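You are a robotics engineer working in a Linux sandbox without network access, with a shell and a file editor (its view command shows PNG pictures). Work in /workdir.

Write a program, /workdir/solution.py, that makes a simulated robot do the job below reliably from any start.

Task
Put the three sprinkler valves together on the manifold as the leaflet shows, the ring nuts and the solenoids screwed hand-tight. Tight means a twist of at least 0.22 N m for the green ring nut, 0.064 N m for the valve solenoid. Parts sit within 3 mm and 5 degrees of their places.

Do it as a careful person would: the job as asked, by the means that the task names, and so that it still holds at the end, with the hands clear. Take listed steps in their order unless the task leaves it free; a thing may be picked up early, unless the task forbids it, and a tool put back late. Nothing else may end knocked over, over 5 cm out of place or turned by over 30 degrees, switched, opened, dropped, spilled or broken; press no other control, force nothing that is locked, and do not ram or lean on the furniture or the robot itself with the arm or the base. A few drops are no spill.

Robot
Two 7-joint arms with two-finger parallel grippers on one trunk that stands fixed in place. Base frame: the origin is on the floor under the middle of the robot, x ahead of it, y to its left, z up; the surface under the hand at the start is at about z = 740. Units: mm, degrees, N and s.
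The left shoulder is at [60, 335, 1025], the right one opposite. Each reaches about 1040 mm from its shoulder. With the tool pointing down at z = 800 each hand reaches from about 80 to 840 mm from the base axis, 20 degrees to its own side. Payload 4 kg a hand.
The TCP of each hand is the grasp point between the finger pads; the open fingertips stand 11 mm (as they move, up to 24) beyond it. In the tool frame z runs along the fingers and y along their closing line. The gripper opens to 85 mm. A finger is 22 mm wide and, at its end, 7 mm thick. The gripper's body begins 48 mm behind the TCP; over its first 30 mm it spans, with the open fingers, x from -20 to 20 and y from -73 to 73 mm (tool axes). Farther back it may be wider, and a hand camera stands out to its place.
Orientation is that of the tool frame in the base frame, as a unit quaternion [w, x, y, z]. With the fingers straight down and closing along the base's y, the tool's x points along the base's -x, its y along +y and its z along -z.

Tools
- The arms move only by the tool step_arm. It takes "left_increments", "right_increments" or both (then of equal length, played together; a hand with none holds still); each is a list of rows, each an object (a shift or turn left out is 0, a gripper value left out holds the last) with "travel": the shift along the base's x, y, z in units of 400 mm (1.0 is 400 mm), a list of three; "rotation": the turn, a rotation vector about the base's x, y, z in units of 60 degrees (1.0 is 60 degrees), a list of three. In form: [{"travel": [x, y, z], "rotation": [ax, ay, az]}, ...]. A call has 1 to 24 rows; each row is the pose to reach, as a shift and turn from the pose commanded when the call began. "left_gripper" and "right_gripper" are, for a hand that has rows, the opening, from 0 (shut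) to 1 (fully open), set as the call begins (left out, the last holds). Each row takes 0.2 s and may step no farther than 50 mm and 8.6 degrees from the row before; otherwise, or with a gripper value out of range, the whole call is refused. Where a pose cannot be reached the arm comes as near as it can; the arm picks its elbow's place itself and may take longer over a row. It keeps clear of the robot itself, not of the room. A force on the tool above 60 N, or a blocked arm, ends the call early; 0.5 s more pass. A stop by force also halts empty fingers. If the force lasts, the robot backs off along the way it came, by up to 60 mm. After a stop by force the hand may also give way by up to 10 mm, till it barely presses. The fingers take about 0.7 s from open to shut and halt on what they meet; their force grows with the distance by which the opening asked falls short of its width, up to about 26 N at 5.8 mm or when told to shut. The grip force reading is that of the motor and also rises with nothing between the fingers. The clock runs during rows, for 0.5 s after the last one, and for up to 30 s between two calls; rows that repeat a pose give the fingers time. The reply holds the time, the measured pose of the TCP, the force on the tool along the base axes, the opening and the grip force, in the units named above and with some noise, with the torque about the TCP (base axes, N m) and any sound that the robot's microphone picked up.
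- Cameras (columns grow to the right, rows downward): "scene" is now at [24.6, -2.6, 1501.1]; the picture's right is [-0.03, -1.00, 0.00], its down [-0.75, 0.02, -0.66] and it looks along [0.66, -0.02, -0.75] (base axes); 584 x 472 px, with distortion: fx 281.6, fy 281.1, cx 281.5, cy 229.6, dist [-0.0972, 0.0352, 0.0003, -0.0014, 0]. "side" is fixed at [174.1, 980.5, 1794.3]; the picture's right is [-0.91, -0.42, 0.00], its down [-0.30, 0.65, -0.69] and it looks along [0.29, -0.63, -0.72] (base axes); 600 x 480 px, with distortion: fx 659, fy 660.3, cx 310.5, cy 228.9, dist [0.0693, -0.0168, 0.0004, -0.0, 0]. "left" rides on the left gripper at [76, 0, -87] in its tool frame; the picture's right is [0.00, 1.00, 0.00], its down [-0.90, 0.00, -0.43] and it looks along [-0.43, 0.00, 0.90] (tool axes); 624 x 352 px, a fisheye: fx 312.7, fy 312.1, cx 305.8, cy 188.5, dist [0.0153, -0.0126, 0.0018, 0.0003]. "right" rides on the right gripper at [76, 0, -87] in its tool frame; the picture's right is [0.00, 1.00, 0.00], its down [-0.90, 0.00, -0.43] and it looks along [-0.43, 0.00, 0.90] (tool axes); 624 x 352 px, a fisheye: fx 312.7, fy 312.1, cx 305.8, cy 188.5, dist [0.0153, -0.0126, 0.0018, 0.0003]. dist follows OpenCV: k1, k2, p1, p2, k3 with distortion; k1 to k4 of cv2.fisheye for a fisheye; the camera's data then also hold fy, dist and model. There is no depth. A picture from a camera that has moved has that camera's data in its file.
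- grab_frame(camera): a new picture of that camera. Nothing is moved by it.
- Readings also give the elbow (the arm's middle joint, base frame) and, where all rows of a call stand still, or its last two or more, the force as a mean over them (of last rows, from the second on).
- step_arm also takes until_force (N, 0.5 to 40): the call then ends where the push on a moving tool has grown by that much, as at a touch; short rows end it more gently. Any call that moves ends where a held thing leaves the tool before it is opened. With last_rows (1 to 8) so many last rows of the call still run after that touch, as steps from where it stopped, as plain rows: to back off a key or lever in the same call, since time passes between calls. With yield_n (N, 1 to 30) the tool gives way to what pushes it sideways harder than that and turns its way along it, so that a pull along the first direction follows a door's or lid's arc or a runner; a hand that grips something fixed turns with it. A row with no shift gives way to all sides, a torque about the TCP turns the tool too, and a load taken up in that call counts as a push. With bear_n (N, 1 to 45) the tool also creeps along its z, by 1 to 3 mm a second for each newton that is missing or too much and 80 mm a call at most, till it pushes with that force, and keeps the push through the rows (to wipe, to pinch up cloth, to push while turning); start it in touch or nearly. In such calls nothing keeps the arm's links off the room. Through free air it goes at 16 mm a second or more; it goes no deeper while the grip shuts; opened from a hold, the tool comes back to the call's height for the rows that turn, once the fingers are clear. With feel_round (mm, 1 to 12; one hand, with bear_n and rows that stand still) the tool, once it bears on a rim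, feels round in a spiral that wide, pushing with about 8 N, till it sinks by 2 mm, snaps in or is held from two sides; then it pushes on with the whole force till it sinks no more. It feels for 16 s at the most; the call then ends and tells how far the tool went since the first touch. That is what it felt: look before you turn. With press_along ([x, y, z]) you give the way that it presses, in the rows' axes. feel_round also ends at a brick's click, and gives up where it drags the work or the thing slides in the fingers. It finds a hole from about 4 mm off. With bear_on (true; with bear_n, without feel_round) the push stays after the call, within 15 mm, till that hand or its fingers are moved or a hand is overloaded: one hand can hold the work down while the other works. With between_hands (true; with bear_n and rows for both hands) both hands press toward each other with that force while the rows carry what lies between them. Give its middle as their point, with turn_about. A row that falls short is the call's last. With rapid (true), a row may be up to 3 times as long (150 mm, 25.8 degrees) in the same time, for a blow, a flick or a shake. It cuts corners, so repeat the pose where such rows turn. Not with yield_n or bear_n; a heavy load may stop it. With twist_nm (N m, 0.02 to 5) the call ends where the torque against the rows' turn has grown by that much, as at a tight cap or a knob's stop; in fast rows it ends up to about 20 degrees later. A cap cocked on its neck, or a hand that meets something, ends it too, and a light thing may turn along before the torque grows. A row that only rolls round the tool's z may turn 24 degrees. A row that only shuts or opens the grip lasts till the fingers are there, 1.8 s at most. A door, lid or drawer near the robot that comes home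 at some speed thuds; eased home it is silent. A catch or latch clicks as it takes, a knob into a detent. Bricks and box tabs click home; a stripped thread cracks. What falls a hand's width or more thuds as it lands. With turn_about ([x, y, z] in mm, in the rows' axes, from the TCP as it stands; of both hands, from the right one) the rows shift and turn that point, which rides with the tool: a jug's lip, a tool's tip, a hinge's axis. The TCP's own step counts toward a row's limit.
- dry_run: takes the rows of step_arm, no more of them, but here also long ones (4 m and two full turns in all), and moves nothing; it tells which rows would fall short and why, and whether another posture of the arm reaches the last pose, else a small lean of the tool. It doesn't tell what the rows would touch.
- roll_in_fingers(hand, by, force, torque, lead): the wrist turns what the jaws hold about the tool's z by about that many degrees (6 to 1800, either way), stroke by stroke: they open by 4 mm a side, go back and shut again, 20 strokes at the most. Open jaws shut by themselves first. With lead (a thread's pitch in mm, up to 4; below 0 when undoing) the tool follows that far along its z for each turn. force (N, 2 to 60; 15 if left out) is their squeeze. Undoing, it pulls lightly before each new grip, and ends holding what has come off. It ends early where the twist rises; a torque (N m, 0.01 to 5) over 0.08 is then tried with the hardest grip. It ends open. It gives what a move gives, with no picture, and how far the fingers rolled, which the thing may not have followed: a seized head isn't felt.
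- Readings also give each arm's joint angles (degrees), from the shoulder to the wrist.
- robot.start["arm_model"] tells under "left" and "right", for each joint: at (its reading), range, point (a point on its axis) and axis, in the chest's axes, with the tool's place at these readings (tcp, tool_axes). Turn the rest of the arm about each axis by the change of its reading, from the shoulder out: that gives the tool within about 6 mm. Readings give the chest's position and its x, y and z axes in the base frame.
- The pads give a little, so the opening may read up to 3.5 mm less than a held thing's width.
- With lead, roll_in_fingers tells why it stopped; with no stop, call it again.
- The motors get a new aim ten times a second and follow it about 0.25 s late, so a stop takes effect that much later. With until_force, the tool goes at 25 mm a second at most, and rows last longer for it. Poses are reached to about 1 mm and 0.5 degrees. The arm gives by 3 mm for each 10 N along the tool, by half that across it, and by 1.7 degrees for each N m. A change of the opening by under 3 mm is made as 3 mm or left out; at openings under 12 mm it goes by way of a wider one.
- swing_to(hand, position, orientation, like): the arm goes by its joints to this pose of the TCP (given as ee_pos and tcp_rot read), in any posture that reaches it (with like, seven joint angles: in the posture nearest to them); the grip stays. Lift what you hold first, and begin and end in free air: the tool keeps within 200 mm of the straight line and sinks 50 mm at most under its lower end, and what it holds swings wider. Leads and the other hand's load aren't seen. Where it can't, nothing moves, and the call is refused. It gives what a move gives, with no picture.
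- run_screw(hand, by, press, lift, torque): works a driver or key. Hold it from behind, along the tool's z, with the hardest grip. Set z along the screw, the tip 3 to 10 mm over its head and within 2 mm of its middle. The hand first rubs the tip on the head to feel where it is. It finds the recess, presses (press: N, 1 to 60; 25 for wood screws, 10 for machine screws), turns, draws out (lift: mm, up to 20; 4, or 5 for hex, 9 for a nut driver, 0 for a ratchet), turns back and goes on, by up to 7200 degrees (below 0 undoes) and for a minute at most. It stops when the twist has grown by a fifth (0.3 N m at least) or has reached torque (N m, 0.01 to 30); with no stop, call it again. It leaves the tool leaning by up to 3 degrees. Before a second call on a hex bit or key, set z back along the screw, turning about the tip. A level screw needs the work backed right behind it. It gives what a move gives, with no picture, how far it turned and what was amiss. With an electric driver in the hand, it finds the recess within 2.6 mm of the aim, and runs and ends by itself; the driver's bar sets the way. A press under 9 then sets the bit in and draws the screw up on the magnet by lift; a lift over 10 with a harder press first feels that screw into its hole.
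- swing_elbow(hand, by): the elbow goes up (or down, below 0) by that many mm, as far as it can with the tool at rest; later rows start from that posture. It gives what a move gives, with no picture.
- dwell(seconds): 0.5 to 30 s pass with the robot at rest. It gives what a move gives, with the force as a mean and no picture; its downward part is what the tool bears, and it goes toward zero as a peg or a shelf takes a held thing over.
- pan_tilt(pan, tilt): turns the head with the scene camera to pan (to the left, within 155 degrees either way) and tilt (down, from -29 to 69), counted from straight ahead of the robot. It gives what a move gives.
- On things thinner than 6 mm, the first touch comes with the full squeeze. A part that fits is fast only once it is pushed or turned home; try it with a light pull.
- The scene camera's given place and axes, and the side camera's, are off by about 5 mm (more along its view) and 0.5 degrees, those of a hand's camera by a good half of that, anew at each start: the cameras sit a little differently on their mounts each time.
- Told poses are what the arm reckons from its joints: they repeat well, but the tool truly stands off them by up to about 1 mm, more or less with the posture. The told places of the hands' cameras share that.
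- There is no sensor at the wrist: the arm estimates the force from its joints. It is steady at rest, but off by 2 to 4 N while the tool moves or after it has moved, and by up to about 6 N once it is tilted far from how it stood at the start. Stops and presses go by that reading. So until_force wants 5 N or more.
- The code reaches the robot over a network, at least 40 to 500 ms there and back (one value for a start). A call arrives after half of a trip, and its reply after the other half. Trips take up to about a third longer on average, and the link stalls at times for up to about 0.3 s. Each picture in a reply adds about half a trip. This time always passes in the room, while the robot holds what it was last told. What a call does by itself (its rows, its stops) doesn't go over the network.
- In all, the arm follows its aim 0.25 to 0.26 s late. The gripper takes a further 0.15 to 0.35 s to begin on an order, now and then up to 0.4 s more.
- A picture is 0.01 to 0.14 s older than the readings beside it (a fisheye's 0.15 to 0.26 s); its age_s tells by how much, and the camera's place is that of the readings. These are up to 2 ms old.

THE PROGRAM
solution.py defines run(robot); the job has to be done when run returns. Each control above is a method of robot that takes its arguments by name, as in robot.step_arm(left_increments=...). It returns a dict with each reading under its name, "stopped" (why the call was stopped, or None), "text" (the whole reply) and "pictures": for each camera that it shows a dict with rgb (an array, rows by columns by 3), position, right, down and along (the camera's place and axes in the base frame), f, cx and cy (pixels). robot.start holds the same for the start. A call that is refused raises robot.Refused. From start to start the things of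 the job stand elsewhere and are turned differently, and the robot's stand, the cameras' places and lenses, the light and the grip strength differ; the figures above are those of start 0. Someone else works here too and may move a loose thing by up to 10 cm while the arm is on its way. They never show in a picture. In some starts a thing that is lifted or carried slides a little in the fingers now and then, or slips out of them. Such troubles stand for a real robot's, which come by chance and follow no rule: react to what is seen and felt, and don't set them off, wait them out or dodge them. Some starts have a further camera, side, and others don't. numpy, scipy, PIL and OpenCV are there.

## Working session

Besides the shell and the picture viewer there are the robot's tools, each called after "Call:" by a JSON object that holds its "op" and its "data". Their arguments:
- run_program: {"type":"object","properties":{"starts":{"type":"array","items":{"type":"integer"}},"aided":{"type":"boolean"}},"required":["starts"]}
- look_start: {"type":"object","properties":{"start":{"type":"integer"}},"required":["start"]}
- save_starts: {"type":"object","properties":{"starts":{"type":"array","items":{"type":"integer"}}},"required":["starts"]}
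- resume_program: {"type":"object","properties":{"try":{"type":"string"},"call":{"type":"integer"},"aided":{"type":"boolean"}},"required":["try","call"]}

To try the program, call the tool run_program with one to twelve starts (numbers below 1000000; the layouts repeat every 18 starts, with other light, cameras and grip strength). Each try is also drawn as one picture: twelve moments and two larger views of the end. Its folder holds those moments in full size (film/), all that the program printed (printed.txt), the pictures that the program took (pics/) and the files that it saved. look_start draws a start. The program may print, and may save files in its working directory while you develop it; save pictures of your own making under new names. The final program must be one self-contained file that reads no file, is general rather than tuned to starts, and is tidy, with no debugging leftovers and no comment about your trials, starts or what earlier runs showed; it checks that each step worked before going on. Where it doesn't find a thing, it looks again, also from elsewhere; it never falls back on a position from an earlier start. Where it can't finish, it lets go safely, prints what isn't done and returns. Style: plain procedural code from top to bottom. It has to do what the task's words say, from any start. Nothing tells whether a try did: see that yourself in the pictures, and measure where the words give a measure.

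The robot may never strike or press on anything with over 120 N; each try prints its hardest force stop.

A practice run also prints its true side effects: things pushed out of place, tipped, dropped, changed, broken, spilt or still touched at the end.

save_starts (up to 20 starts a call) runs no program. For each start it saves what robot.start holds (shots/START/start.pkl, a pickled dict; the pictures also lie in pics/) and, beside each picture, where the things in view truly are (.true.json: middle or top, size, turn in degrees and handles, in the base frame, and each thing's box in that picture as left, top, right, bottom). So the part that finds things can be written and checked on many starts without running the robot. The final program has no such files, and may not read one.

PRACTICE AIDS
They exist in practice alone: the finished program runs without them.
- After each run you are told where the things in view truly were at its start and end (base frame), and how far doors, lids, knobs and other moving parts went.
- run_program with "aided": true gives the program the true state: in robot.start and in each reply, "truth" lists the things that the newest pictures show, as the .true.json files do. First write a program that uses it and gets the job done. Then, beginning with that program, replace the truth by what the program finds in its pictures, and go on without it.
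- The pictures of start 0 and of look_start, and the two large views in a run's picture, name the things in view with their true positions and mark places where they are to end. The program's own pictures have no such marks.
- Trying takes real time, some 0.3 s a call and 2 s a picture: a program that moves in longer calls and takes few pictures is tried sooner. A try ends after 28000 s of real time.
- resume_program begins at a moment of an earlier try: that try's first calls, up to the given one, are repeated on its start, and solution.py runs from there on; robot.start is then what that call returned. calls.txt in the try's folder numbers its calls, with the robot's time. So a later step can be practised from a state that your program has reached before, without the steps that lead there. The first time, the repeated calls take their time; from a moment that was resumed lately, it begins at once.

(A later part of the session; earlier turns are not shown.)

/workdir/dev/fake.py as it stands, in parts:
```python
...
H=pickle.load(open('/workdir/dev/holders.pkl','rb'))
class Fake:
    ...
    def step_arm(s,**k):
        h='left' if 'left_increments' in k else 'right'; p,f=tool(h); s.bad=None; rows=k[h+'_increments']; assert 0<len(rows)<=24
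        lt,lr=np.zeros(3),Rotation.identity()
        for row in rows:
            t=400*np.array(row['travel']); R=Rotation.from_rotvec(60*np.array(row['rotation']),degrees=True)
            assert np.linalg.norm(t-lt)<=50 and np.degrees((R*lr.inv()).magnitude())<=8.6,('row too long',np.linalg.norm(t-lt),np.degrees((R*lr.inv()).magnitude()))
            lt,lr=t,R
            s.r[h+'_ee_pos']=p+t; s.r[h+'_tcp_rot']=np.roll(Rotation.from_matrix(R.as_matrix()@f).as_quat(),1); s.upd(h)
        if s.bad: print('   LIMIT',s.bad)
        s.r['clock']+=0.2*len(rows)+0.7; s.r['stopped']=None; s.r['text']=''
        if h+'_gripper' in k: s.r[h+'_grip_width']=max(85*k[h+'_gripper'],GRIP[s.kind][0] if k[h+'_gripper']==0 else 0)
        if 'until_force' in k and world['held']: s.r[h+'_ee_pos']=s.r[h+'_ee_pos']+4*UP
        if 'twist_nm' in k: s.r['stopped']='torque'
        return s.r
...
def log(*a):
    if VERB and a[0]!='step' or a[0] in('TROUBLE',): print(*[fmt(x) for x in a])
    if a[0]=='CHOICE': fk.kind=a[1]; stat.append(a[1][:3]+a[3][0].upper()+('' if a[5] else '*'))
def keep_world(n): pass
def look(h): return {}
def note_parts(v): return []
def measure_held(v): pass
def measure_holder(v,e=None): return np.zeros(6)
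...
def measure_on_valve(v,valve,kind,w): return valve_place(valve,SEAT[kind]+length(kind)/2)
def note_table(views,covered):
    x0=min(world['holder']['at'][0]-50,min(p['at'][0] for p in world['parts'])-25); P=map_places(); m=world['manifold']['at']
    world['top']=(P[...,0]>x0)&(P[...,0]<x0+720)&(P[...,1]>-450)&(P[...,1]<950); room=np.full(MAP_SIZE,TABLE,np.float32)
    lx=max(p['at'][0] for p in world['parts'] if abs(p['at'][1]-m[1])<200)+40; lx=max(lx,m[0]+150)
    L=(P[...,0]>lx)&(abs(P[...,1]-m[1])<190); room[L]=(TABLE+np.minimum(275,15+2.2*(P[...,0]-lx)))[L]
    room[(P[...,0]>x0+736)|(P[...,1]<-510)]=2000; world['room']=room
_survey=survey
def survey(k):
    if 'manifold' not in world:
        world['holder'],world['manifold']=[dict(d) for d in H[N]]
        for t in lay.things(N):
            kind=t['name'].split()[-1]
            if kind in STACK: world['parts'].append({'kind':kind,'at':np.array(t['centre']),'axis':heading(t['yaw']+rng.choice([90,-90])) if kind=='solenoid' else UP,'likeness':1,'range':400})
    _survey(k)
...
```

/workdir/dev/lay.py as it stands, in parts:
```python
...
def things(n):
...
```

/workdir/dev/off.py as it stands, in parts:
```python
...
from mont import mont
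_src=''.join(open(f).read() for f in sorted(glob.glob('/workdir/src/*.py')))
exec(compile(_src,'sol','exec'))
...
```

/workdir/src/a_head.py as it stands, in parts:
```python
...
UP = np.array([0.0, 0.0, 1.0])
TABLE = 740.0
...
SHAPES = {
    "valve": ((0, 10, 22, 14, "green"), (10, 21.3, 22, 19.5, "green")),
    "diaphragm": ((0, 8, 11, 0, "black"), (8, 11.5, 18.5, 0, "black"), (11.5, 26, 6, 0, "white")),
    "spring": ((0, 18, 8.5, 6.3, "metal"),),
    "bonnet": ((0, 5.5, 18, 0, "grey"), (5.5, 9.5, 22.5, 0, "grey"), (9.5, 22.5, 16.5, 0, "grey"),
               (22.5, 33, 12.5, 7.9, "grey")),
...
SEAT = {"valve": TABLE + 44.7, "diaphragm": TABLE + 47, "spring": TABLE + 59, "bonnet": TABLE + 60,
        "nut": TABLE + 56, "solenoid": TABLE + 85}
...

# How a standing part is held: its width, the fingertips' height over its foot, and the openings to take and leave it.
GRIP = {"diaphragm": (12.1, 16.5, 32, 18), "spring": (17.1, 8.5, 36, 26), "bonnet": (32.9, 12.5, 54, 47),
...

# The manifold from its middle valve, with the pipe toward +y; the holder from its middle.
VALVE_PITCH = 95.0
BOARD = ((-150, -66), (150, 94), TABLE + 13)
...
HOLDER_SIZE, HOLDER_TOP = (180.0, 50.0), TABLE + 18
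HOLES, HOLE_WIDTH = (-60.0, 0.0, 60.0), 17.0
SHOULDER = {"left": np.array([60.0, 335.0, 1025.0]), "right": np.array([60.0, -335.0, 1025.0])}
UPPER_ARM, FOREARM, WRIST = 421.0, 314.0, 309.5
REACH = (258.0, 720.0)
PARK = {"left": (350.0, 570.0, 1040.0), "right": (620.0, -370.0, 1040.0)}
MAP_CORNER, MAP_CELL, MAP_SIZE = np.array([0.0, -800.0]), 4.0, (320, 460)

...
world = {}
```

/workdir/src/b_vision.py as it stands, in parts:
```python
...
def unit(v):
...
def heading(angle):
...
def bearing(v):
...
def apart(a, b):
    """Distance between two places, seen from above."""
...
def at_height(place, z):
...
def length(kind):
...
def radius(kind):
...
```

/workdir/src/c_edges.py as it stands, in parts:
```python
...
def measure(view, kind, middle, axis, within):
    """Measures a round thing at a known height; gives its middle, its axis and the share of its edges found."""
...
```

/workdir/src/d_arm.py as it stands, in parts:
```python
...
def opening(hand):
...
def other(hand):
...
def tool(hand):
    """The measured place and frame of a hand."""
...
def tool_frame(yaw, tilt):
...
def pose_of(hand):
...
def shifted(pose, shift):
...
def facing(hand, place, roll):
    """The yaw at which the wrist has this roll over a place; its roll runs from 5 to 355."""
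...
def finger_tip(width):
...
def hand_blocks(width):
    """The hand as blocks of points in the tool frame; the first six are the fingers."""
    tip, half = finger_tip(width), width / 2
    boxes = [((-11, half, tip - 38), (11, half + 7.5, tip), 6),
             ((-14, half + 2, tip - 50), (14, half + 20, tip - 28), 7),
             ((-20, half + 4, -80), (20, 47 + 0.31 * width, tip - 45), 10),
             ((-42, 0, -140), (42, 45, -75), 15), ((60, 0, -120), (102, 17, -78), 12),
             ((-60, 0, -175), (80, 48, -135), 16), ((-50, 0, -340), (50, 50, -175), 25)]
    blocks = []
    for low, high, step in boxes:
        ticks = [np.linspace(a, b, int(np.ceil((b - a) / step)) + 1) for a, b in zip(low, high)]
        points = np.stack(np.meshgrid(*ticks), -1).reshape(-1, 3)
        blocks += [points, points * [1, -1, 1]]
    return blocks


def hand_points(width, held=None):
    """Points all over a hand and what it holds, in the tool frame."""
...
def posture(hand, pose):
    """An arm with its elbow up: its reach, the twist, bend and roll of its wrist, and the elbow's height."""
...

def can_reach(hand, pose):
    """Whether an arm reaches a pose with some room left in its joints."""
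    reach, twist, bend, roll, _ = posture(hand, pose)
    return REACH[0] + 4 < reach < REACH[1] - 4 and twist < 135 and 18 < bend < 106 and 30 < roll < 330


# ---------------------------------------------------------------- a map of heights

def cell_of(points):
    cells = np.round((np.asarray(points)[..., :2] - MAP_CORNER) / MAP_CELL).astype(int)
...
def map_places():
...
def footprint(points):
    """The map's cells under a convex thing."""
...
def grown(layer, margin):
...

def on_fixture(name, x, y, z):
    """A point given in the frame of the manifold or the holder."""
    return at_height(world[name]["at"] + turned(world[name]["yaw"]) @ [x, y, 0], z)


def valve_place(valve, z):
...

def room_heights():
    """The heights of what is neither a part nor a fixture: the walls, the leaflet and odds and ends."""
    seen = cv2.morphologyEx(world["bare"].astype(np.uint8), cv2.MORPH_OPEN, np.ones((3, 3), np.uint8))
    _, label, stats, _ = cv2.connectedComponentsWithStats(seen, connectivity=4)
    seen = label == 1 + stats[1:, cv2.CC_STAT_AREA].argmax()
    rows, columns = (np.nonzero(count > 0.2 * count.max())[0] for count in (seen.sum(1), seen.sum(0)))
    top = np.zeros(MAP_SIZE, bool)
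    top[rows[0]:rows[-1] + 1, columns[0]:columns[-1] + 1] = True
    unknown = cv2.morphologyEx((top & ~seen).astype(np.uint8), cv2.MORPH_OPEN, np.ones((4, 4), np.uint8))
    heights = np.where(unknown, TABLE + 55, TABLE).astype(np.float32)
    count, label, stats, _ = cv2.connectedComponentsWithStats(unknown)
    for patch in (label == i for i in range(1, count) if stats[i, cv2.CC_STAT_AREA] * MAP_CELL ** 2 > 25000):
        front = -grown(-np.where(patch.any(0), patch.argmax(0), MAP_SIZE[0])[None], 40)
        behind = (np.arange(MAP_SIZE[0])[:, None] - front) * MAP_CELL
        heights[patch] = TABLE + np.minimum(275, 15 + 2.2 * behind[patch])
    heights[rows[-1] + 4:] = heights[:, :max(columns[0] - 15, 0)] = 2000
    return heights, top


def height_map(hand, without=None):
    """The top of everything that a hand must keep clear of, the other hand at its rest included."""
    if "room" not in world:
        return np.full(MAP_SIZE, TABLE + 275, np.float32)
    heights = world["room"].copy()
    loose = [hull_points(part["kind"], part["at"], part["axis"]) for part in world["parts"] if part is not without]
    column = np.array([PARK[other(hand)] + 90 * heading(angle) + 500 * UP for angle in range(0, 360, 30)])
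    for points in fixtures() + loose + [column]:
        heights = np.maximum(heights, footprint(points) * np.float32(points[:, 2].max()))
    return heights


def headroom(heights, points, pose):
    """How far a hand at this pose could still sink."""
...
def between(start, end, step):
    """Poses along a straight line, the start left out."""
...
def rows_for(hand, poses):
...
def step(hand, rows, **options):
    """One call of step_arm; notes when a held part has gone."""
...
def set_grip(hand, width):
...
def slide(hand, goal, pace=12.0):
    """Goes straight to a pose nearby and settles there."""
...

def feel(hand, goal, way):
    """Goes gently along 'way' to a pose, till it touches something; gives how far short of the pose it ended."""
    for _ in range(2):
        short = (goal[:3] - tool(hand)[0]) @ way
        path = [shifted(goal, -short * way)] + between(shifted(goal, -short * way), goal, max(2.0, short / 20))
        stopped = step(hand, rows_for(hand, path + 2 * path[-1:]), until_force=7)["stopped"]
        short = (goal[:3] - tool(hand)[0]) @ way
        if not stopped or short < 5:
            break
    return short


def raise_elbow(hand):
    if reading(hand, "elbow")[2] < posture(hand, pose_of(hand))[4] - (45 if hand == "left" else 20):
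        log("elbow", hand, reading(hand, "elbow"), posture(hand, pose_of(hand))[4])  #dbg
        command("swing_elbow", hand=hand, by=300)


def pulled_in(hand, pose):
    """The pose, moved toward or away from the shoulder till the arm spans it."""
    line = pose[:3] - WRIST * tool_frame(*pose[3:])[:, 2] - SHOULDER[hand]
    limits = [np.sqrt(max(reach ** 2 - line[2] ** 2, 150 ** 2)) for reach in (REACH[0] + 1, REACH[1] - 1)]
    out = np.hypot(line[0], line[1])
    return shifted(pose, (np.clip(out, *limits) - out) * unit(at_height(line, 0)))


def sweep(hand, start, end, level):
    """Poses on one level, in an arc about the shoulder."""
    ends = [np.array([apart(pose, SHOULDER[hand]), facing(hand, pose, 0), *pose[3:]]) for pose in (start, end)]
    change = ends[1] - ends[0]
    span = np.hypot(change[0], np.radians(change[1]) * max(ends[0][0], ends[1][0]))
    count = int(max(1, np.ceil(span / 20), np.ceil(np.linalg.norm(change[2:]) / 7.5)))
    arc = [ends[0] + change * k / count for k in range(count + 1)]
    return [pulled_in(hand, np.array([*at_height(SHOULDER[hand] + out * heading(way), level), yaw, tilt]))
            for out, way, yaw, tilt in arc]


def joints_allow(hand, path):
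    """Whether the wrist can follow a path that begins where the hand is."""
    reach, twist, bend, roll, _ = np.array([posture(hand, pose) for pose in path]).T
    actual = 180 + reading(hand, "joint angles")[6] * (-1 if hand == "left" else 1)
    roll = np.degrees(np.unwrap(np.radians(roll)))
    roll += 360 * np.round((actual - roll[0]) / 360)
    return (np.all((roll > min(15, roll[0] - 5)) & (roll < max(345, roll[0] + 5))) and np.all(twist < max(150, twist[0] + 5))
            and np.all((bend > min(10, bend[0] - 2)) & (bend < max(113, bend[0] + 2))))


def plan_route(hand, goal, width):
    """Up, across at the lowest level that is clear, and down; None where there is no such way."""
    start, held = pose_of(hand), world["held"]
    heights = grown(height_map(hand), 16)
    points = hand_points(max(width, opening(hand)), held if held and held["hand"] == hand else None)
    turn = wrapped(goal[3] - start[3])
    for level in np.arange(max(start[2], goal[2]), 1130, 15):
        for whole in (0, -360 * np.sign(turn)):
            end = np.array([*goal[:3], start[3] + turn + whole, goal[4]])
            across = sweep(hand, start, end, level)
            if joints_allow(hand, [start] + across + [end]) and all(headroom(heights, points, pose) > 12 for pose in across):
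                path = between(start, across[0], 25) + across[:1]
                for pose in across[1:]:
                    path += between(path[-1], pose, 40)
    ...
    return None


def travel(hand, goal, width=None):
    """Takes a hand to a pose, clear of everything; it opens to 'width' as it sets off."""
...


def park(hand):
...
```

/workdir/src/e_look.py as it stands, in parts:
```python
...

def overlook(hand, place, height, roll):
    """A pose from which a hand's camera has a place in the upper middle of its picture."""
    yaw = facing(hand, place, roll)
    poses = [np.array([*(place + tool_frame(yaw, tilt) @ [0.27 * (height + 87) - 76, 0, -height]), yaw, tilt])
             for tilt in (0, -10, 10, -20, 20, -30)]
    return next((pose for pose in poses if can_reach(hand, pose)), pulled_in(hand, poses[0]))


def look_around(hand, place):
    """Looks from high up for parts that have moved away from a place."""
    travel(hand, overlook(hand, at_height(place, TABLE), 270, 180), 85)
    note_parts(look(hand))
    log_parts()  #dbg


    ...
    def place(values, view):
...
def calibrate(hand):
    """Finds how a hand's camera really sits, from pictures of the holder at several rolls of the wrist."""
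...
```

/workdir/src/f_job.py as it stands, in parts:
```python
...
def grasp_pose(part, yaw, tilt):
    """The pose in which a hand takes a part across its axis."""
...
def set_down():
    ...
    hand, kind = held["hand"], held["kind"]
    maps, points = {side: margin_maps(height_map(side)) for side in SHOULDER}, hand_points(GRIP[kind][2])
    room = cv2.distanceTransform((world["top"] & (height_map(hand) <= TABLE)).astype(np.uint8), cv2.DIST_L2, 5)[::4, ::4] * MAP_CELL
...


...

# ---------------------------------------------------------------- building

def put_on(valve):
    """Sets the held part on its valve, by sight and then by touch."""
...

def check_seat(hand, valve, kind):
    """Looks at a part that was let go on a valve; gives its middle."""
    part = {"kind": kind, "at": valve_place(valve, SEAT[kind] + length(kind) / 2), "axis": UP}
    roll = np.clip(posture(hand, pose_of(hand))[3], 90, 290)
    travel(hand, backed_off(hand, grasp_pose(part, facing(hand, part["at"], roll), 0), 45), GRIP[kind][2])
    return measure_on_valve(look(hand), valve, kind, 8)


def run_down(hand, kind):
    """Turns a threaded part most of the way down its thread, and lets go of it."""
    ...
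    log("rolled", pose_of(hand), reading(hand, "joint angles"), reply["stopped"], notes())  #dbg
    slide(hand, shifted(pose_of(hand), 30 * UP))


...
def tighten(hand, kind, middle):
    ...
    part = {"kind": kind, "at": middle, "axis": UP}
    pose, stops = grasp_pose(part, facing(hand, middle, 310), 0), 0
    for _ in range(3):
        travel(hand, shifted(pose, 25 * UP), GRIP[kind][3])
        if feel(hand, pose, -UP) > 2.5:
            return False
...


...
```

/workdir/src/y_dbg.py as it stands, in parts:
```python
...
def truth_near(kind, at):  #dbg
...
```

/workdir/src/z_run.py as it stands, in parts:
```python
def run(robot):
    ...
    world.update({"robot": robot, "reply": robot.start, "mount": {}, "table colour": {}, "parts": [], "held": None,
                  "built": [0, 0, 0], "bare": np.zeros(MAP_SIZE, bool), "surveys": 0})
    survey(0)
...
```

View /workdir/dev/m1.png

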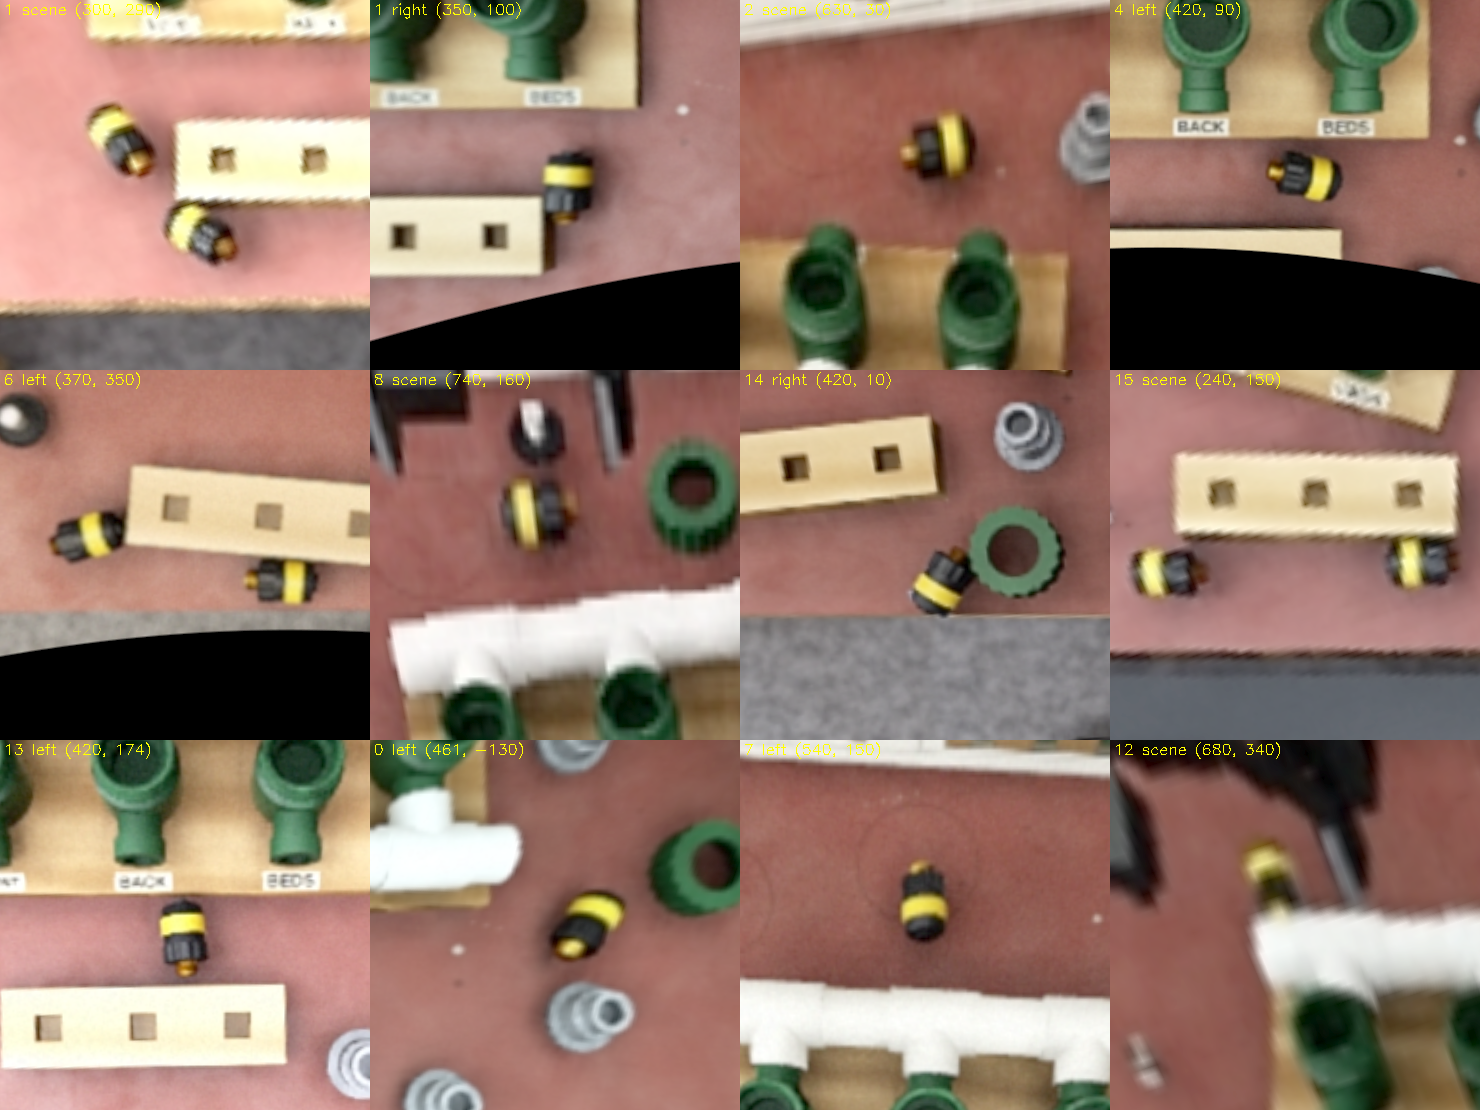

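```bash
cd /workdir; cat > dev/ed.py <<'EOF'
def sub(f,old,new,count=1):
    s=open(f).read(); assert old in s,(f,old); open(f,'w').write(s.replace(old,new) if count==0 else s.replace(old,new,count))
def cut(f,a,b,new):
    s=open(f).read(); i=s.index(a); j=s.index(b,i) if b else len(s); open(f,'w').write(s[:i]+new+s[j:])
A,B,C,D,E,F,G,Y,Z=['/workdir/src/'+n+'.py' for n in 'a_head b_vision c_edges d_arm e_look f_job g_build y_dbg z_run'.split()]
EOF
python3 - <<'EOF'
exec(open('/workdir/dev/ed.py').read())
s=open(F).read(); i=s.index('\n\n# ---------------------------------------------------------------- building'); open(G,'w').write(s[i:])
sub(A,'np.array([0.0, -800.0]), 4.0, (320, 460)','np.array([0.0, -700.0]), 2.0, (620, 860)')
cut(A,'# How a standing part is held','\n# The manifold from','''# How a standing part is held: its width, the fingertips' height over its foot, and the opening that leaves it on a valve.
GRIP = {"diaphragm": (12.1, 16.5, 18), "spring": (17.1, 8.5, 26), "bonnet": (32.9, 12.5, 47),
        "nut": (58.4, 4.5, 74), "solenoid": (27.6, 16.0, 44)}
''')
sub(D,'(11, half + 7.5, tip), 6)','(11, half + 7.5, tip), 4)')
cut(D,'def can_reach','\n\n# ---------------------------------------------------------------- a map','''def pulled_in(hand, pose):
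    """The pose, moved toward or away from the shoulder till the arm spans it."""
    line = pose[:3] - WRIST * tool_frame(*pose[3:])[:, 2] - SHOULDER[hand]
    limits = [np.sqrt(max(reach ** 2 - line[2] ** 2, 150 ** 2)) for reach in (REACH[0] + 1, REACH[1] - 1)]
    out = np.hypot(line[0], line[1])
    return shifted(pose, (np.clip(out, *limits) - out) * unit(at_height(line, 0)))


def can_reach(hand, pose):
    """Whether an arm reaches a pose, leaning into it from upright, with some room left in its joints."""
    if not REACH[0] + 4 < posture(hand, pose)[0] < REACH[1] - 4:
        return False
    for tilt in np.linspace(pose[4], 0, 1 + int(abs(pose[4]) / 15)):
        _, twist, bend, roll, _ = posture(hand, pulled_in(hand, np.array([*pose[:4], tilt])))
        if not (twist < 120 and 12 + twist / 8 < bend < 106 and 30 < roll < 330):
            return False
    return True
''')
cut(D,'def pulled_in(hand, pose):\n    """The pose, moved toward or away from the shoulder till the arm spans it."""\n    line = pose[:3] - WRIST * tool_frame(*pose[3:])[:, 2] - SHOULDER[hand]\n    limits = [np.sqrt(max(reach ** 2 - line[2] ** 2, 150 ** 2)) for reach in (REACH[0] + 1, REACH[1] - 1)]\n    out = np.hypot(line[0], line[1])\n    return shifted(pose, (np.clip(out, *limits) - out) * unit(at_height(line, 0)))\n\n\ndef sweep','def sweep','')
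cut(D,'def feel(','def raise_elbow','''def feel(hand, goal):
    """Sinks gently to a pose, till it touches something; gives how far above the pose it ended."""
    for _ in range(2):
        start = shifted(goal, (tool(hand)[0][2] - goal[2]) * UP)
        path = [start] + between(start, goal, max(2.0, (start[2] - goal[2]) / 20))
        stopped = step(hand, rows_for(hand, path + 2 * path[-1:]), until_force=7)["stopped"]
        if not stopped or tool(hand)[0][2] - goal[2] < 6:
            break
    return tool(hand)[0][2] - goal[2]


def lift(hand, height):
    slide(hand, pulled_in(hand, shifted(pose_of(hand), height * UP)), 8)


''')
cut(D,'def sweep(','def joints_allow','''def sweep(hand, corners, level):
    """Poses on one level, in arcs about the shoulder from corner to corner."""
    ends, arc = [np.array([apart(pose, SHOULDER[hand]), facing(hand, pose, 0), *pose[3:]]) for pose in corners], []
    for start, end in zip(ends, ends[1:]):
        change = end - start
        span = np.hypot(change[0], np.radians(change[1]) * max(start[0], end[0]))
        count = int(max(np.ceil(span / 25), np.ceil(np.linalg.norm(change[2:]) / 7.5)))
        arc += [start + change * k / count for k in range(count)]
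    return [pulled_in(hand, np.array([*at_height(SHOULDER[hand] + out * heading(way), level), yaw, tilt]))
            for out, way, yaw, tilt in arc + ends[-1:]]


''')
sub(D,'bend > min(10, bend[0] - 2)','bend > min(8, bend[0] - 2)')
cut(D,'    for level in np.arange(max(start[2], goal[2]), 1130, 15):','def travel','''    ends = [np.array([*goal[:3], start[3] + turn + whole, goal[4]]) for whole in (0, -360 * np.sign(turn))]
    upright = np.array([1, 1, 1, 1, 0])
    ways = [[start, end] for end in ends] + [[start, start * upright, end * upright, end] for end in ends]
    for level in np.arange(max(start[2], goal[2]), 1130, 15):
        for corners in ways:
            across = sweep(hand, corners, level)
            if all(headroom(heights, points, pose) > 12 for pose in across) and joints_allow(hand, [start] + across + corners[-1:]):
                path = between(start, across[0], 25) + across[:1]
                for pose in across[1:]:
                    path += between(path[-1], pose, 40)
                return path + across[-1:] + between(across[-1], corners[-1], 25)
    return None


''')
cut(D,'def room_heights','def height_map','''def room_heights():
    """The heights of what is neither a part nor a fixture: the walls, the leaflet and odds and ends."""
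    seen = grown(shrunk(world["bare"], 4), 4).astype(np.uint8)
    _, label, stats, _ = cv2.connectedComponentsWithStats(seen, connectivity=4)
    seen = label == 1 + stats[1:, cv2.CC_STAT_AREA].argmax()
    rows, columns = (np.nonzero(count > 0.2 * count.max())[0] for count in (seen.sum(1), seen.sum(0)))
    top = np.zeros(MAP_SIZE, bool)
    top[rows[0]:rows[-1] + 1, columns[0]:columns[-1] + 1] = True
    unknown = grown(shrunk(top & ~seen, 8), 8).astype(np.uint8)
    heights = np.where(unknown, TABLE + 55, TABLE).astype(np.float32)
    count, label, stats, _ = cv2.connectedComponentsWithStats(unknown)
    for patch in (label == i for i in range(1, count) if stats[i, cv2.CC_STAT_AREA] * MAP_CELL ** 2 > 25000):
        front = shrunk(np.where(patch.any(0), patch.argmax(0), MAP_SIZE[0])[None], 40)
        behind = (np.arange(MAP_SIZE[0])[:, None] - front) * MAP_CELL
        heights[patch] = TABLE + np.minimum(275, 15 + 2.2 * behind[patch])
    heights[rows[-1] + int(16 / MAP_CELL):] = heights[:, :max(columns[0] - int(60 / MAP_CELL), 0)] = 2000
    return heights, top


''')
sub(D,'def on_fixture','''def shrunk(layer, margin):
    return -grown(-layer.astype(np.float32), margin)


def on_fixture''')
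sub(D,'heights = np.maximum(heights, footprint(points) * np.float32(points[:, 2].max()))','np.maximum(heights, points[:, 2].max(), out=heights, where=footprint(points))')
cut(E,'def overlook','def look_around','''def overlook(hand, place, height, roll):
    """A clear pose from which a hand's camera has a place in the upper middle of its picture."""
    heights, points = grown(height_map(hand), 10), hand_points(opening(hand), world["held"])
    poses = [np.array([*(place + tool_frame(yaw, tilt) @ [0.27 * (back + 87) - 76, 0, -back]), yaw, tilt])
             for back in (height, height + 40) for yaw in (facing(hand, place, roll), facing(hand, place, 180))
             for tilt in (0, -10, 10, -20, 20, -30)]
    clear = [pose for pose in poses if headroom(heights, points, pose) > 10]
    if not clear:
        raise RuntimeError("no room to look")
    return next((pose for pose in clear if can_reach(hand, pose)), pulled_in(hand, clear[0]))


''')
open(F,'w').write('''

# ---------------------------------------------------------------- planning a grip

def standing(part):
    return part["axis"][2] > 0.99


def in_holder(part):
    return part["kind"] == "solenoid" and standing(part)


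def grasp(part, yaw, tilt, offset=0, slack=20):
    """A way to take a part: the hand's pose, the width that it will hold, and the opening that it comes with."""
    frame, (width, tips, _) = tool_frame(yaw, tilt), GRIP[part["kind"]]
    lean = abs(np.sin(np.radians(tilt)))
    if standing(part):
        point, overlap = part["at"] + (tips + 5 + 7 * lean - length(part["kind"]) / 2) * UP, 5
    elif abs(frame[:, 1] @ part["axis"]) > 0.7:
        point, overlap, width = part["at"], 7.7, length(part["kind"])
    else:
        point, overlap = part["at"] + 3.5 * part["axis"], 7.7 - 3 * lean
    position = point + offset * heading(yaw) - (finger_tip(width) - overlap) * frame[:, 2]
    return {"pose": np.array([*position, yaw, tilt]), "width": width, "opening": width + slack}


def margin_maps(heights):
    return [grown(heights, margin) for margin in (2, 6, 10, 16)]


def crowding(maps, points, pose):
    """0 where a hand has ample room, more as it has less, and infinite where it doesn't fit."""
    return (np.inf, 8, 3, 1, 0)[sum(headroom(heights, points, pose) > 0 for heights in maps)]


def awkwardness(hand, pose):
    """A small cost for a wrist that is rolled far from its middle or from where it is."""
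    roll, now = posture(hand, pose)[3], posture(hand, pose_of(hand))[3]
    return (abs(roll - 180) / 150) ** 3 + abs(roll - now) / 300


def grasp_options(part, useful):
    """Grips as (cost, yaw, tilt, offset): those that bring a part on, or those that only serve to shift it."""
    if standing(part):
        tilts = (0,) if useful else (0, -12, 12, -22, 22, -32)
        return [(abs(tilt) / 8, yaw, tilt, 0) for tilt in tilts for yaw in range(0, 360, 15)]
    stub = bearing(-part["axis"])
    if useful:
        return [(0, stub, 25, 0), (0.3, stub, 33, 0), (1, stub, 40, 0), (0.5, stub + 180, -45, 0), (0.5, stub + 180, -38, 0)]
    across = [(abs(tilt) / 12 + abs(offset) / 4, stub + turn, tilt, offset * np.cos(np.radians(turn)))
              for turn in (0, 180) for tilt in (0, -15, 15, -30, 28, -42) for offset in (0, -9, 7, 14)]
    return across + [(2 + abs(tilt) / 8, stub + turn, tilt, offset)
                     for turn in (90, 270) for tilt in (0, -20, 20) for offset in (0, -4, 4)]


def grasps(hand, part, maps, useful):
    """The grips on a part that a hand can reach and has room for, each with its cost, the best first."""
    ways = []
    for cost, yaw, tilt, offset in grasp_options(part, useful):
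        pose = grasp(part, yaw, tilt, offset)["pose"]
        if can_reach(hand, pose):
            cost += awkwardness(hand, pose) + 6 * sum(np.abs(pose - failed).max() < 6 for failed in world["failed"])
            for extra, slack in ((0, 20), (1, 13), (3, 7)):
                way = grasp(part, yaw, tilt, offset, slack)
                ways.append({**way, "cost": cost + extra + crowding(maps, hand_points(way["opening"]), pose)})
    return sorted((way for way in ways if np.isfinite(way["cost"])), key=lambda way: way["cost"])


def gripped(part, pose):
    """How a part lies in a hand that shuts on it in this pose."""
    frame = tool_frame(*pose[3:])
    axis = part["axis"] @ frame
    return {"kind": part["kind"], "at": (part["at"] - pose[:3]) @ frame * [1, 0, 1], "tilt": pose[4],
            "axis": unit(axis * ([0, 1, 0] if abs(axis[1]) > 0.7 else [1, 0, 1]))}


def holding_pose(held, middle, yaw, tilt=None):
    """The pose that has a held part's middle at a place; with no tilt given, the part is upright there."""
    tilt = np.degrees(np.arctan2(-held["axis"][0], -held["axis"][2])) if tilt is None else tilt
    return np.array([*(middle - tool_frame(yaw, tilt) @ held["at"]), yaw, tilt])


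def hole_place(hole):
    """The middle of a solenoid that stands in a hole of the holder."""
    return on_fixture("holder", hole, 0, HOLDER_TOP - SHAPES["solenoid"][0][1] + length("solenoid") / 2)


def holder_ways(hand, held, maps):
    """The ways to stand a solenoid in a free hole that the worker can reach, as (cost, hole, yaw), the best first."""
    ways = []
    for hole in HOLES:
        part = {"kind": "solenoid", "at": hole_place(hole), "axis": UP}
        if all(apart(known["at"], part["at"]) > 25 for known in world["parts"]) and grasps(world["worker"], part, maps, True):
            for yaw in range(0, 360, 10):
                pose = holding_pose(held, part["at"], yaw)
                if can_reach(hand, pose) and can_reach(hand, shifted(pose, 35 * UP)):
                    _, twist, bend, roll, _ = posture(hand, pose)
                    strain = twist / 90 + abs(bend - 60) / 40 + (abs(roll - 180) / 130) ** 3
                    ways.append((crowding(maps, hand_points(GRIP["solenoid"][2]), shifted(pose, -3 * UP)) + strain, hole, yaw))
    return [way for way in sorted(ways) if np.isfinite(way[0])]


def useful_grasps(hand, part, maps, onward):
    """The grips that bring a part to its valve, or a lying solenoid into the holder; 'onward' keeps what the latter costs."""
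    if standing(part):
        return grasps(hand, part, maps, True) if hand == world["worker"] else []
    ways = grasps(hand, part, maps, True)
    for way in ways:
        key = hand, way["pose"][4]
        if key not in onward:
            onward[key] = min([then[0] for then in holder_ways(hand, gripped(part, way["pose"]), maps)], default=np.inf)
        way["cost"] += onward[key]
    return sorted((way for way in ways if np.isfinite(way["cost"])), key=lambda way: way["cost"])


def plans(part, hands):
    """The ways for these hands to take a part, each marked with whether it brings the part on, the best first."""
    ways = []
    for hand in hands:
        maps = margin_maps(height_map(hand, part))
        extra = 20 * max(0.0, 0.45 - part["likeness"]) - 20 * in_holder(part) + (hand != world["worker"])
        for useful, found in ((True, useful_grasps(hand, part, maps, {})), (False, grasps(hand, part, maps, False))):
            ways += [{**way, "cost": way["cost"] + extra + 12 * (not useful), "hand": hand, "part": part, "useful": useful}
                     for way in found[:1]]
    return sorted(ways, key=lambda way: way["cost"])


def choose(kind):
    """The easiest way to take a part of this kind, or None."""
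    ways = [way for part in world["parts"] if part["kind"] == kind for way in plans(part, SHOULDER)]
    return min(ways, key=lambda way: way["cost"], default=None)


# ---------------------------------------------------------------- taking and setting down

def forget(part):
    world["parts"] = [known for known in world["parts"] if known is not part]


def find_again(view, part):
    """The part, freshly measured in a close picture; None if it has gone from its place."""
    if not in_holder(part):
        near = [found for found in note_parts(view) if found["kind"] == part["kind"] and apart(found["at"], part["at"]) < 26]
        if not near:
            return None
        part = near[0]
    middle, axis, share = measure(view, part["kind"], part["at"], part["axis"], 6 if in_holder(part) else 2.5)
    log("measured", part["kind"], middle, "coarse", part["at"] - middle, bearing(axis), "share", share, "like", part["likeness"], truth_near(part["kind"], middle))  #dbg
    if share > 0.25:
        part.update({"at": middle, "axis": axis})
    elif in_holder(part):
        return None
    return part


def take(way):
    """Looks closely at a part and takes it; tells whether the grip is one that brings it on."""
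    hand, kind = way["hand"], way["part"]["kind"]
    travel(hand, overlook(hand, way["part"]["at"], 85, posture(hand, way["pose"] * [1, 1, 1, 1, 0])[3]), way["opening"])
    part = find_again(look(hand), way["part"])
    if part is None:
        forget(way["part"])
        look_around(hand, way["part"]["at"])
        raise RuntimeError(f"the {kind} is not where it was seen")
    ways = plans(part, [hand])
    if not ways:
        raise RuntimeError(f"no room for the fingers at the {kind}")
    way = ways[0]
    log("GRASP", kind, hand, way["pose"], way["useful"], "cost", way["cost"], "opening", way["opening"])  #dbg
    travel(hand, pulled_in(hand, shifted(way["pose"], 42 * UP)), way["opening"])
    if feel(hand, way["pose"]) > 2.5:
        world["failed"].append(way["pose"])
        lift(hand, 30)
        raise RuntimeError(f"the fingers met something on their way to the {kind}")
    set_grip(hand, 0)
    if abs(opening(hand) - way["width"]) > 2.5:
        set_grip(hand, way["opening"])
        lift(hand, 30)
        raise RuntimeError(f"the fingers missed the {kind}")
    forget(part)
    world["held"] = {**gripped(part, pose_of(hand)), "hand": hand, "width": opening(hand), "height": part["at"][2]}
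    lift(hand, 30)
    return way["useful"]


def let_go(width):
    """Opens the hand and lifts it clear; gives the part as it was left."""
    held, world["held"] = world["held"], None
    position, frame = tool(held["hand"])
    set_grip(held["hand"], width)
    lift(held["hand"], 30)
    return {"kind": held["kind"], "at": position + frame @ held["at"], "axis": frame @ held["axis"], "likeness": 1.0, "range": 200.0}


def free_spots(hand, kind):
    """Places on the table with room for a part, the roomy and near ones first."""
    clear = (world["top"] & (height_map(hand) <= TABLE)).astype(np.uint8)
    room, spots = cv2.distanceTransform(clear, cv2.DIST_L2, 5)[::12, ::12] * MAP_CELL, map_places()[::12, ::12]
    cost = np.linalg.norm(spots - tool(hand)[0], axis=-1) - 5 * np.minimum(room, 90)
    free = room > radius(kind) + 22
    return spots[free][np.argsort(cost[free])]


def set_down():
    """Sets the held part, as it lay, on a free spot of the table from which it can be brought on."""
    held, onward = world["held"], {}
    hand, kind = held["hand"], held["kind"]
    maps, points = {side: margin_maps(height_map(side)) for side in SHOULDER}, hand_points(held["width"] + 16)
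    for spot in free_spots(hand, kind):
        middle = at_height(spot, held["height"])
        poses = [holding_pose(held, middle, yaw, held["tilt"]) for yaw in range(0, 360, 30)]
        poses = [pose for pose in poses if can_reach(hand, pose) and crowding(maps[hand], points, pose) == 0]
        for pose in sorted(poses, key=lambda pose: awkwardness(hand, pose))[:1 if kind != "solenoid" else None]:
            part = {"kind": kind, "at": middle, "axis": tool_frame(*pose[3:]) @ held["axis"]}
            limit = 1.5 + (0 if standing(part) else min(onward.values(), default=np.inf))
            if any(way["cost"] < limit for side in SHOULDER for way in useful_grasps(side, part, maps[side], onward)):
                travel(hand, pulled_in(hand, shifted(pose, 20 * UP)))
                feel(hand, shifted(pose, -4 * UP))
                world["parts"].append({**let_go(held["width"] + 16), **part})
                return
    raise RuntimeError(f"no free spot for the {kind}")


def lower_into(middle, yaw, entry):
    """Lowers the held part upright to a place from 'entry' above it; tells whether it came to rest there."""
    hand, pose = world["held"]["hand"], holding_pose(world["held"], middle, yaw)
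    slide(hand, shifted(pose, (entry + 13) * UP))
    slide(hand, shifted(pose, (entry + 4) * UP), 3)
    short = feel(hand, shifted(pose, -4 * UP)) - 4
    log("lowered", middle, "short", short, "lateral", (tool(hand)[0] - pose[:3])[:2])  #dbg
    if abs(short) > 2.2:
        slide(hand, shifted(pose, (entry + 13) * UP), 6)
    return abs(short) <= 2.2


def nudges():
    """Where to aim beside a measured hole, go by go."""
    return [np.zeros(3)] * 2 + [1.1 * heading(angle) for angle in (0, 180, 90, 270)]


def stand_in_holder():
    """Stands the held solenoid in the holder, so that it can be taken from above."""
    held = world["held"]
    hand = held["hand"]
    for _, hole, yaw in holder_ways(hand, held, margin_maps(height_map(hand)))[:12]:
        if plan_route(hand, holding_pose(held, hole_place(hole) + 35 * UP, yaw), 0):
            break
    else:
        raise RuntimeError("no way to stand the solenoid in the holder")
    log("holder way", hand, hole, yaw, held["tilt"], posture(hand, holding_pose(held, hole_place(hole), yaw)))  #dbg
    for nudge in nudges():
        travel(hand, holding_pose(held, hole_place(hole) + 35 * UP, yaw))
        view = look(hand)
        measure_held(view)
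        measure_holder([view])
        if lower_into(hole_place(hole) + 1.5 * nudge, yaw, SHAPES["solenoid"][0][1]):
            world["parts"].append({**let_go(GRIP["solenoid"][2]), "at": hole_place(hole), "axis": UP})
            return
    raise RuntimeError("the solenoid does not go into the holder")


def make_ready(hand):
    """Gets the other hand out of the way, and this one's camera measured."""
    park(other(hand))
    if hand not in world["mount"]:
        calibrate(hand)


def fetch(kind):
    """Gets a part of this kind upright into the worker's hand."""
    for _ in range(5):
        way = choose(kind)
        if way is None:
            world["surveys"] += 1
            survey(world["surveys"])
            way = choose(kind)
        if way is None:
            raise RuntimeError(f"no {kind} within reach")
        log("CHOICE", kind, way["part"]["at"], way["hand"], way["pose"], way["useful"], way["cost"])  #dbg
        make_ready(way["hand"])
        if not take(way):
            set_down()
        elif standing(way["part"]):
            return
        else:
            stand_in_holder()
    raise RuntimeError(f"the {kind} could not be brought to hand")
''')
cut(G,'def check_seat','def run_down','''def check_seat(hand, valve, kind):
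    """Looks at a part that was let go on a valve; gives its middle."""
    roll = np.clip(posture(hand, pose_of(hand))[3], 90, 290)
    travel(hand, overlook(hand, valve_place(valve, SEAT[kind] + length(kind)), 70, roll))
    return measure_on_valve(look(hand), valve, kind, 8)


''')
sub(G,'GRIP[kind][3]','GRIP[kind][2]',0); sub(G,'feel(hand, pose, -UP)','feel(hand, pose)')
sub(G,'grasp_pose(part, facing(hand, middle, 310), 0), 0','grasp(part, facing(hand, middle, 310), 0)["pose"], 0')
sub(G,'slide(hand, shifted(pose_of(hand), 30 * UP))','lift(hand, 30)',0)
sub(Z,'"surveys": 0','"surveys": 0, "failed": []')
f='/workdir/dev/fake.py'
sub(f,"if a[0]=='CHOICE': fk.kind=a[1]; stat.append(a[1][:3]+a[3][0].upper()+('' if a[5] else '*'))","if a[0]=='GRASP': fk.width=a[-1]; stat.append(a[1][:3]+a[2][0].upper()+('' if a[4] else '*')+(f'{a[3][4]:.0f}' if a[3][4] else '')+(f'[{a[6]%12:.0f}]' if a[6]>0 and a[6]%12>4.5 else ''))\n    if a[0]=='holder way': stat.append(f'H{a[5][3]:.0f}')")
sub(f,"GRIP[s.kind][0] if","s.w if")
sub(f,"_survey=survey","_plans=plans\ndef plans(p,h):\n    w=_plans(p,h)\n    if len(h)==1 and w: fk.w=w[0]['width']\n    return w\n_survey=survey")
sub(f,"lx=max(p['at'][0] for p in world['parts'] if abs(p['at'][1]-m[1])<200)+40; lx=max(lx,m[0]+150)","lx=max(max([p['at'][0] for p in world['parts'] if abs(p['at'][1]-m[1])<220],default=0)+55,m[0]+190)")
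sub(f,"def note_table(views,covered):\n","def note_table(views,covered):\n    if 'room' in world: return\n")
sub(f,"[dict(d) for d in H[N]]","[dict(d) for d in H[N]]\n        M=[t for t in lay.things(N) if 'manif' in t['name']][0]; m=world['manifold']; at=at_height(M['centre'],0)-14.3*heading(M['yaw']+90); world['holder']['at']=world['holder']['at']+0.7*(at-m['at']); m.update(at=at,yaw=M['yaw'])")
EOF
cat > dev/fakeall.sh <<'EOF'
cd /workdir; export OMP_NUM_THREADS=1
(timeout 570 python3 dev/fake.py "${1:-range(0,9)}" > /tmp/f1.txt 2>&1 &  timeout 570 python3 dev/fake.py "${2:-range(9,18)}" > /tmp/f2.txt 2>&1; wait); cat /tmp/f1.txt /tmp/f2.txt | grep -v '^trouble\|^built .5, 5, 5' | uniq | cut -c1-260 | head -70
EOF
bash dev/fakeall.sh
```

```text
0 sim 1609 cpu 50 diaL sprL bonL nutR* nutL solL* solR33 H37 solL diaL diaL*-12 diaL sprL sprL bonL bonR* bonL nutR* nutL nutR* nutL solL* solR-38 H207 solL solR*-15 solR-38 H207 solL
1 sim 1444 cpu 42 diaL sprL bonL nutL solL*[5] solR33 H41 solL diaL diaL sprL sprL bonL bonR*-22 bonL nutL nutL solR*[6] solL-38 H188 solL solR*-15[6] solR33 H46 solL
2 sim 1487 cpu 48 diaL sprL bonL nutR* nutL solR-45 H210 solL diaL diaL sprL sprL bonL bonR* bonL nutR* nutL nutR* nutL solL25 H330 solL solR25[6] H33 solL
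3 sim 1422 cpu 43 diaL sprL bonL nutL solR-38 H158 solL diaL diaL sprL sprL bonL bonL nutL nutR* nutL solL* solR25 H35 solL solR*-15 solR-45 H151 solL
Traceback (most recent call last):
  File "sol", line 1319, in build
  File "sol", line 1232, in fetch
  File "sol", line 1195, in stand_in_holder
RuntimeError: no way to stand the solenoid in the holder

During handling of the above exception, another exception occurred:

Traceback (most recent call last):
  File "sol", line 1385, in run
  File "sol", line 1163, in set_down
  File "sol", line 759, in travel
RuntimeError: no clear way for the right hand
TROUBLE no way to stand the solenoid in the holder
4 sim 1042 cpu 39 diaL sprL bonL nutL solL-45 H199 solL diaL diaL sprL sprR* sprL bonL bonL nutL nutL solL* solR-45[10]
5 sim 1393 cpu 45 diaL sprL bonL nutL solR40 H50 solL diaL diaL sprL sprR*-12 sprL bonL bonL nutL nutL solL* solR25 H46 solL solL* solL-38 H172 solL
6 sim 1338 cpu 44 diaL sprL bonL nutL solL* solL-38 H194 solL diaL diaL sprL sprL bonL bonL nutL nutL solL* solL-38 H194 solL solL* solR25 H68 solL
TROUBLE the solenoid could not be brought to hand
built [5, 5, 4]
7 sim 1660 cpu 61 diaL sprL bonL nutL solL-38 H169 solL diaR* diaL diaL*12 diaL sprL sprL bonL bonL nutL nutL solR25[5] H34 solL solL* solL* solL* solL* solL* solL* solL* solL* solL* solL* solL* solL* solL* solL* solL* solL* solL* solL* solL* solL*
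8 sim 1499 cpu 42 diaL sprL bonL nutR* nutL solR-38 H222 solL diaL diaL*-12 diaL sprL sprL bonL bonR* bonL nutL*-12 nutL nutR*-12 nutL solL* solL25 H327 solL solL*15 solL-38 H158 solL
9 sim 1487 cpu 39 diaL sprL bonL nutL solR25 H33 solL diaL diaL sprL sprL bonR* bonL bonL*-12 bonL nutR* nutL nutR* nutL solR25 H33 solL solR25 H33 solL
TROUBLE no way to stand the solenoid in the holder
10 sim 1435 cpu 62 diaL sprL bonL nutL solR-45 H215 solL diaL diaL sprL sprL bonL bonR* bonL nutL nutR*12 nutL solL* solL-45 solL-45 H159 solL solL* solL-38 H164 solL
11 sim 1536 cpu 43 diaL sprL bonL nutL solL33 H328 solL diaL diaL*-22 diaL sprL sprL*-12 sprL bonR* bonL bonR*-12 bonL nutR* nutL nutR* nutL solL25[6] H327 solL solR*-15 solL-38 H158 solL
12 sim 1372 cpu 44 diaL sprL bonL nutL solL-38 H197 solL diaL*-12 diaL diaL*-22 diaL sprL sprL bonL bonR* bonL nutL nutL solR33 H51 solL solL* solL-38 H197 solL
13 sim 1389 cpu 42 diaL sprL bonL nutL solL-45 H163 solL diaL diaL sprL sprL bonL bonR* bonL nutL nutL solL* solR-38 H217 solL solR* solR25 H50 solL
14 sim 1408 cpu 45 diaL sprL bonL nutL solL-38 H204 solL diaL diaL sprL sprL*-12 sprL bonR* bonL bonR* bonL nutL nutR* nutL solL25 H329 solL solL25 H329 solL
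15 sim 1518 cpu 45 diaL sprL bonL nutL solL* solL-38 H169 solL diaL diaL*12 diaL sprR* sprL sprL*12 sprL bonL bonR* bonL nutL nutL solL* solR25 H36 solL solR* solR-38 H204 solL
16 sim 1362 cpu 45 diaL sprL bonL nutL solR33[6] H47 solL diaL diaL sprL sprR* sprL bonL bonL nutL nutL solR33 H47 solL solL* solL-38 H169 solL
   LIMIT ('left', array([ 536.,  325., 1060.,    0.,    0.]), array([ 588.,    0.,   82.,    1., 1412.]), 1)
17 sim 1327 cpu 40 diaL sprL bonL nutL solL-45 H167 solL diaL diaL sprL*12 sprL sprL*12 sprL bonL bonL nutL nutL solR33 H46 solL solR25 H48 solL
```

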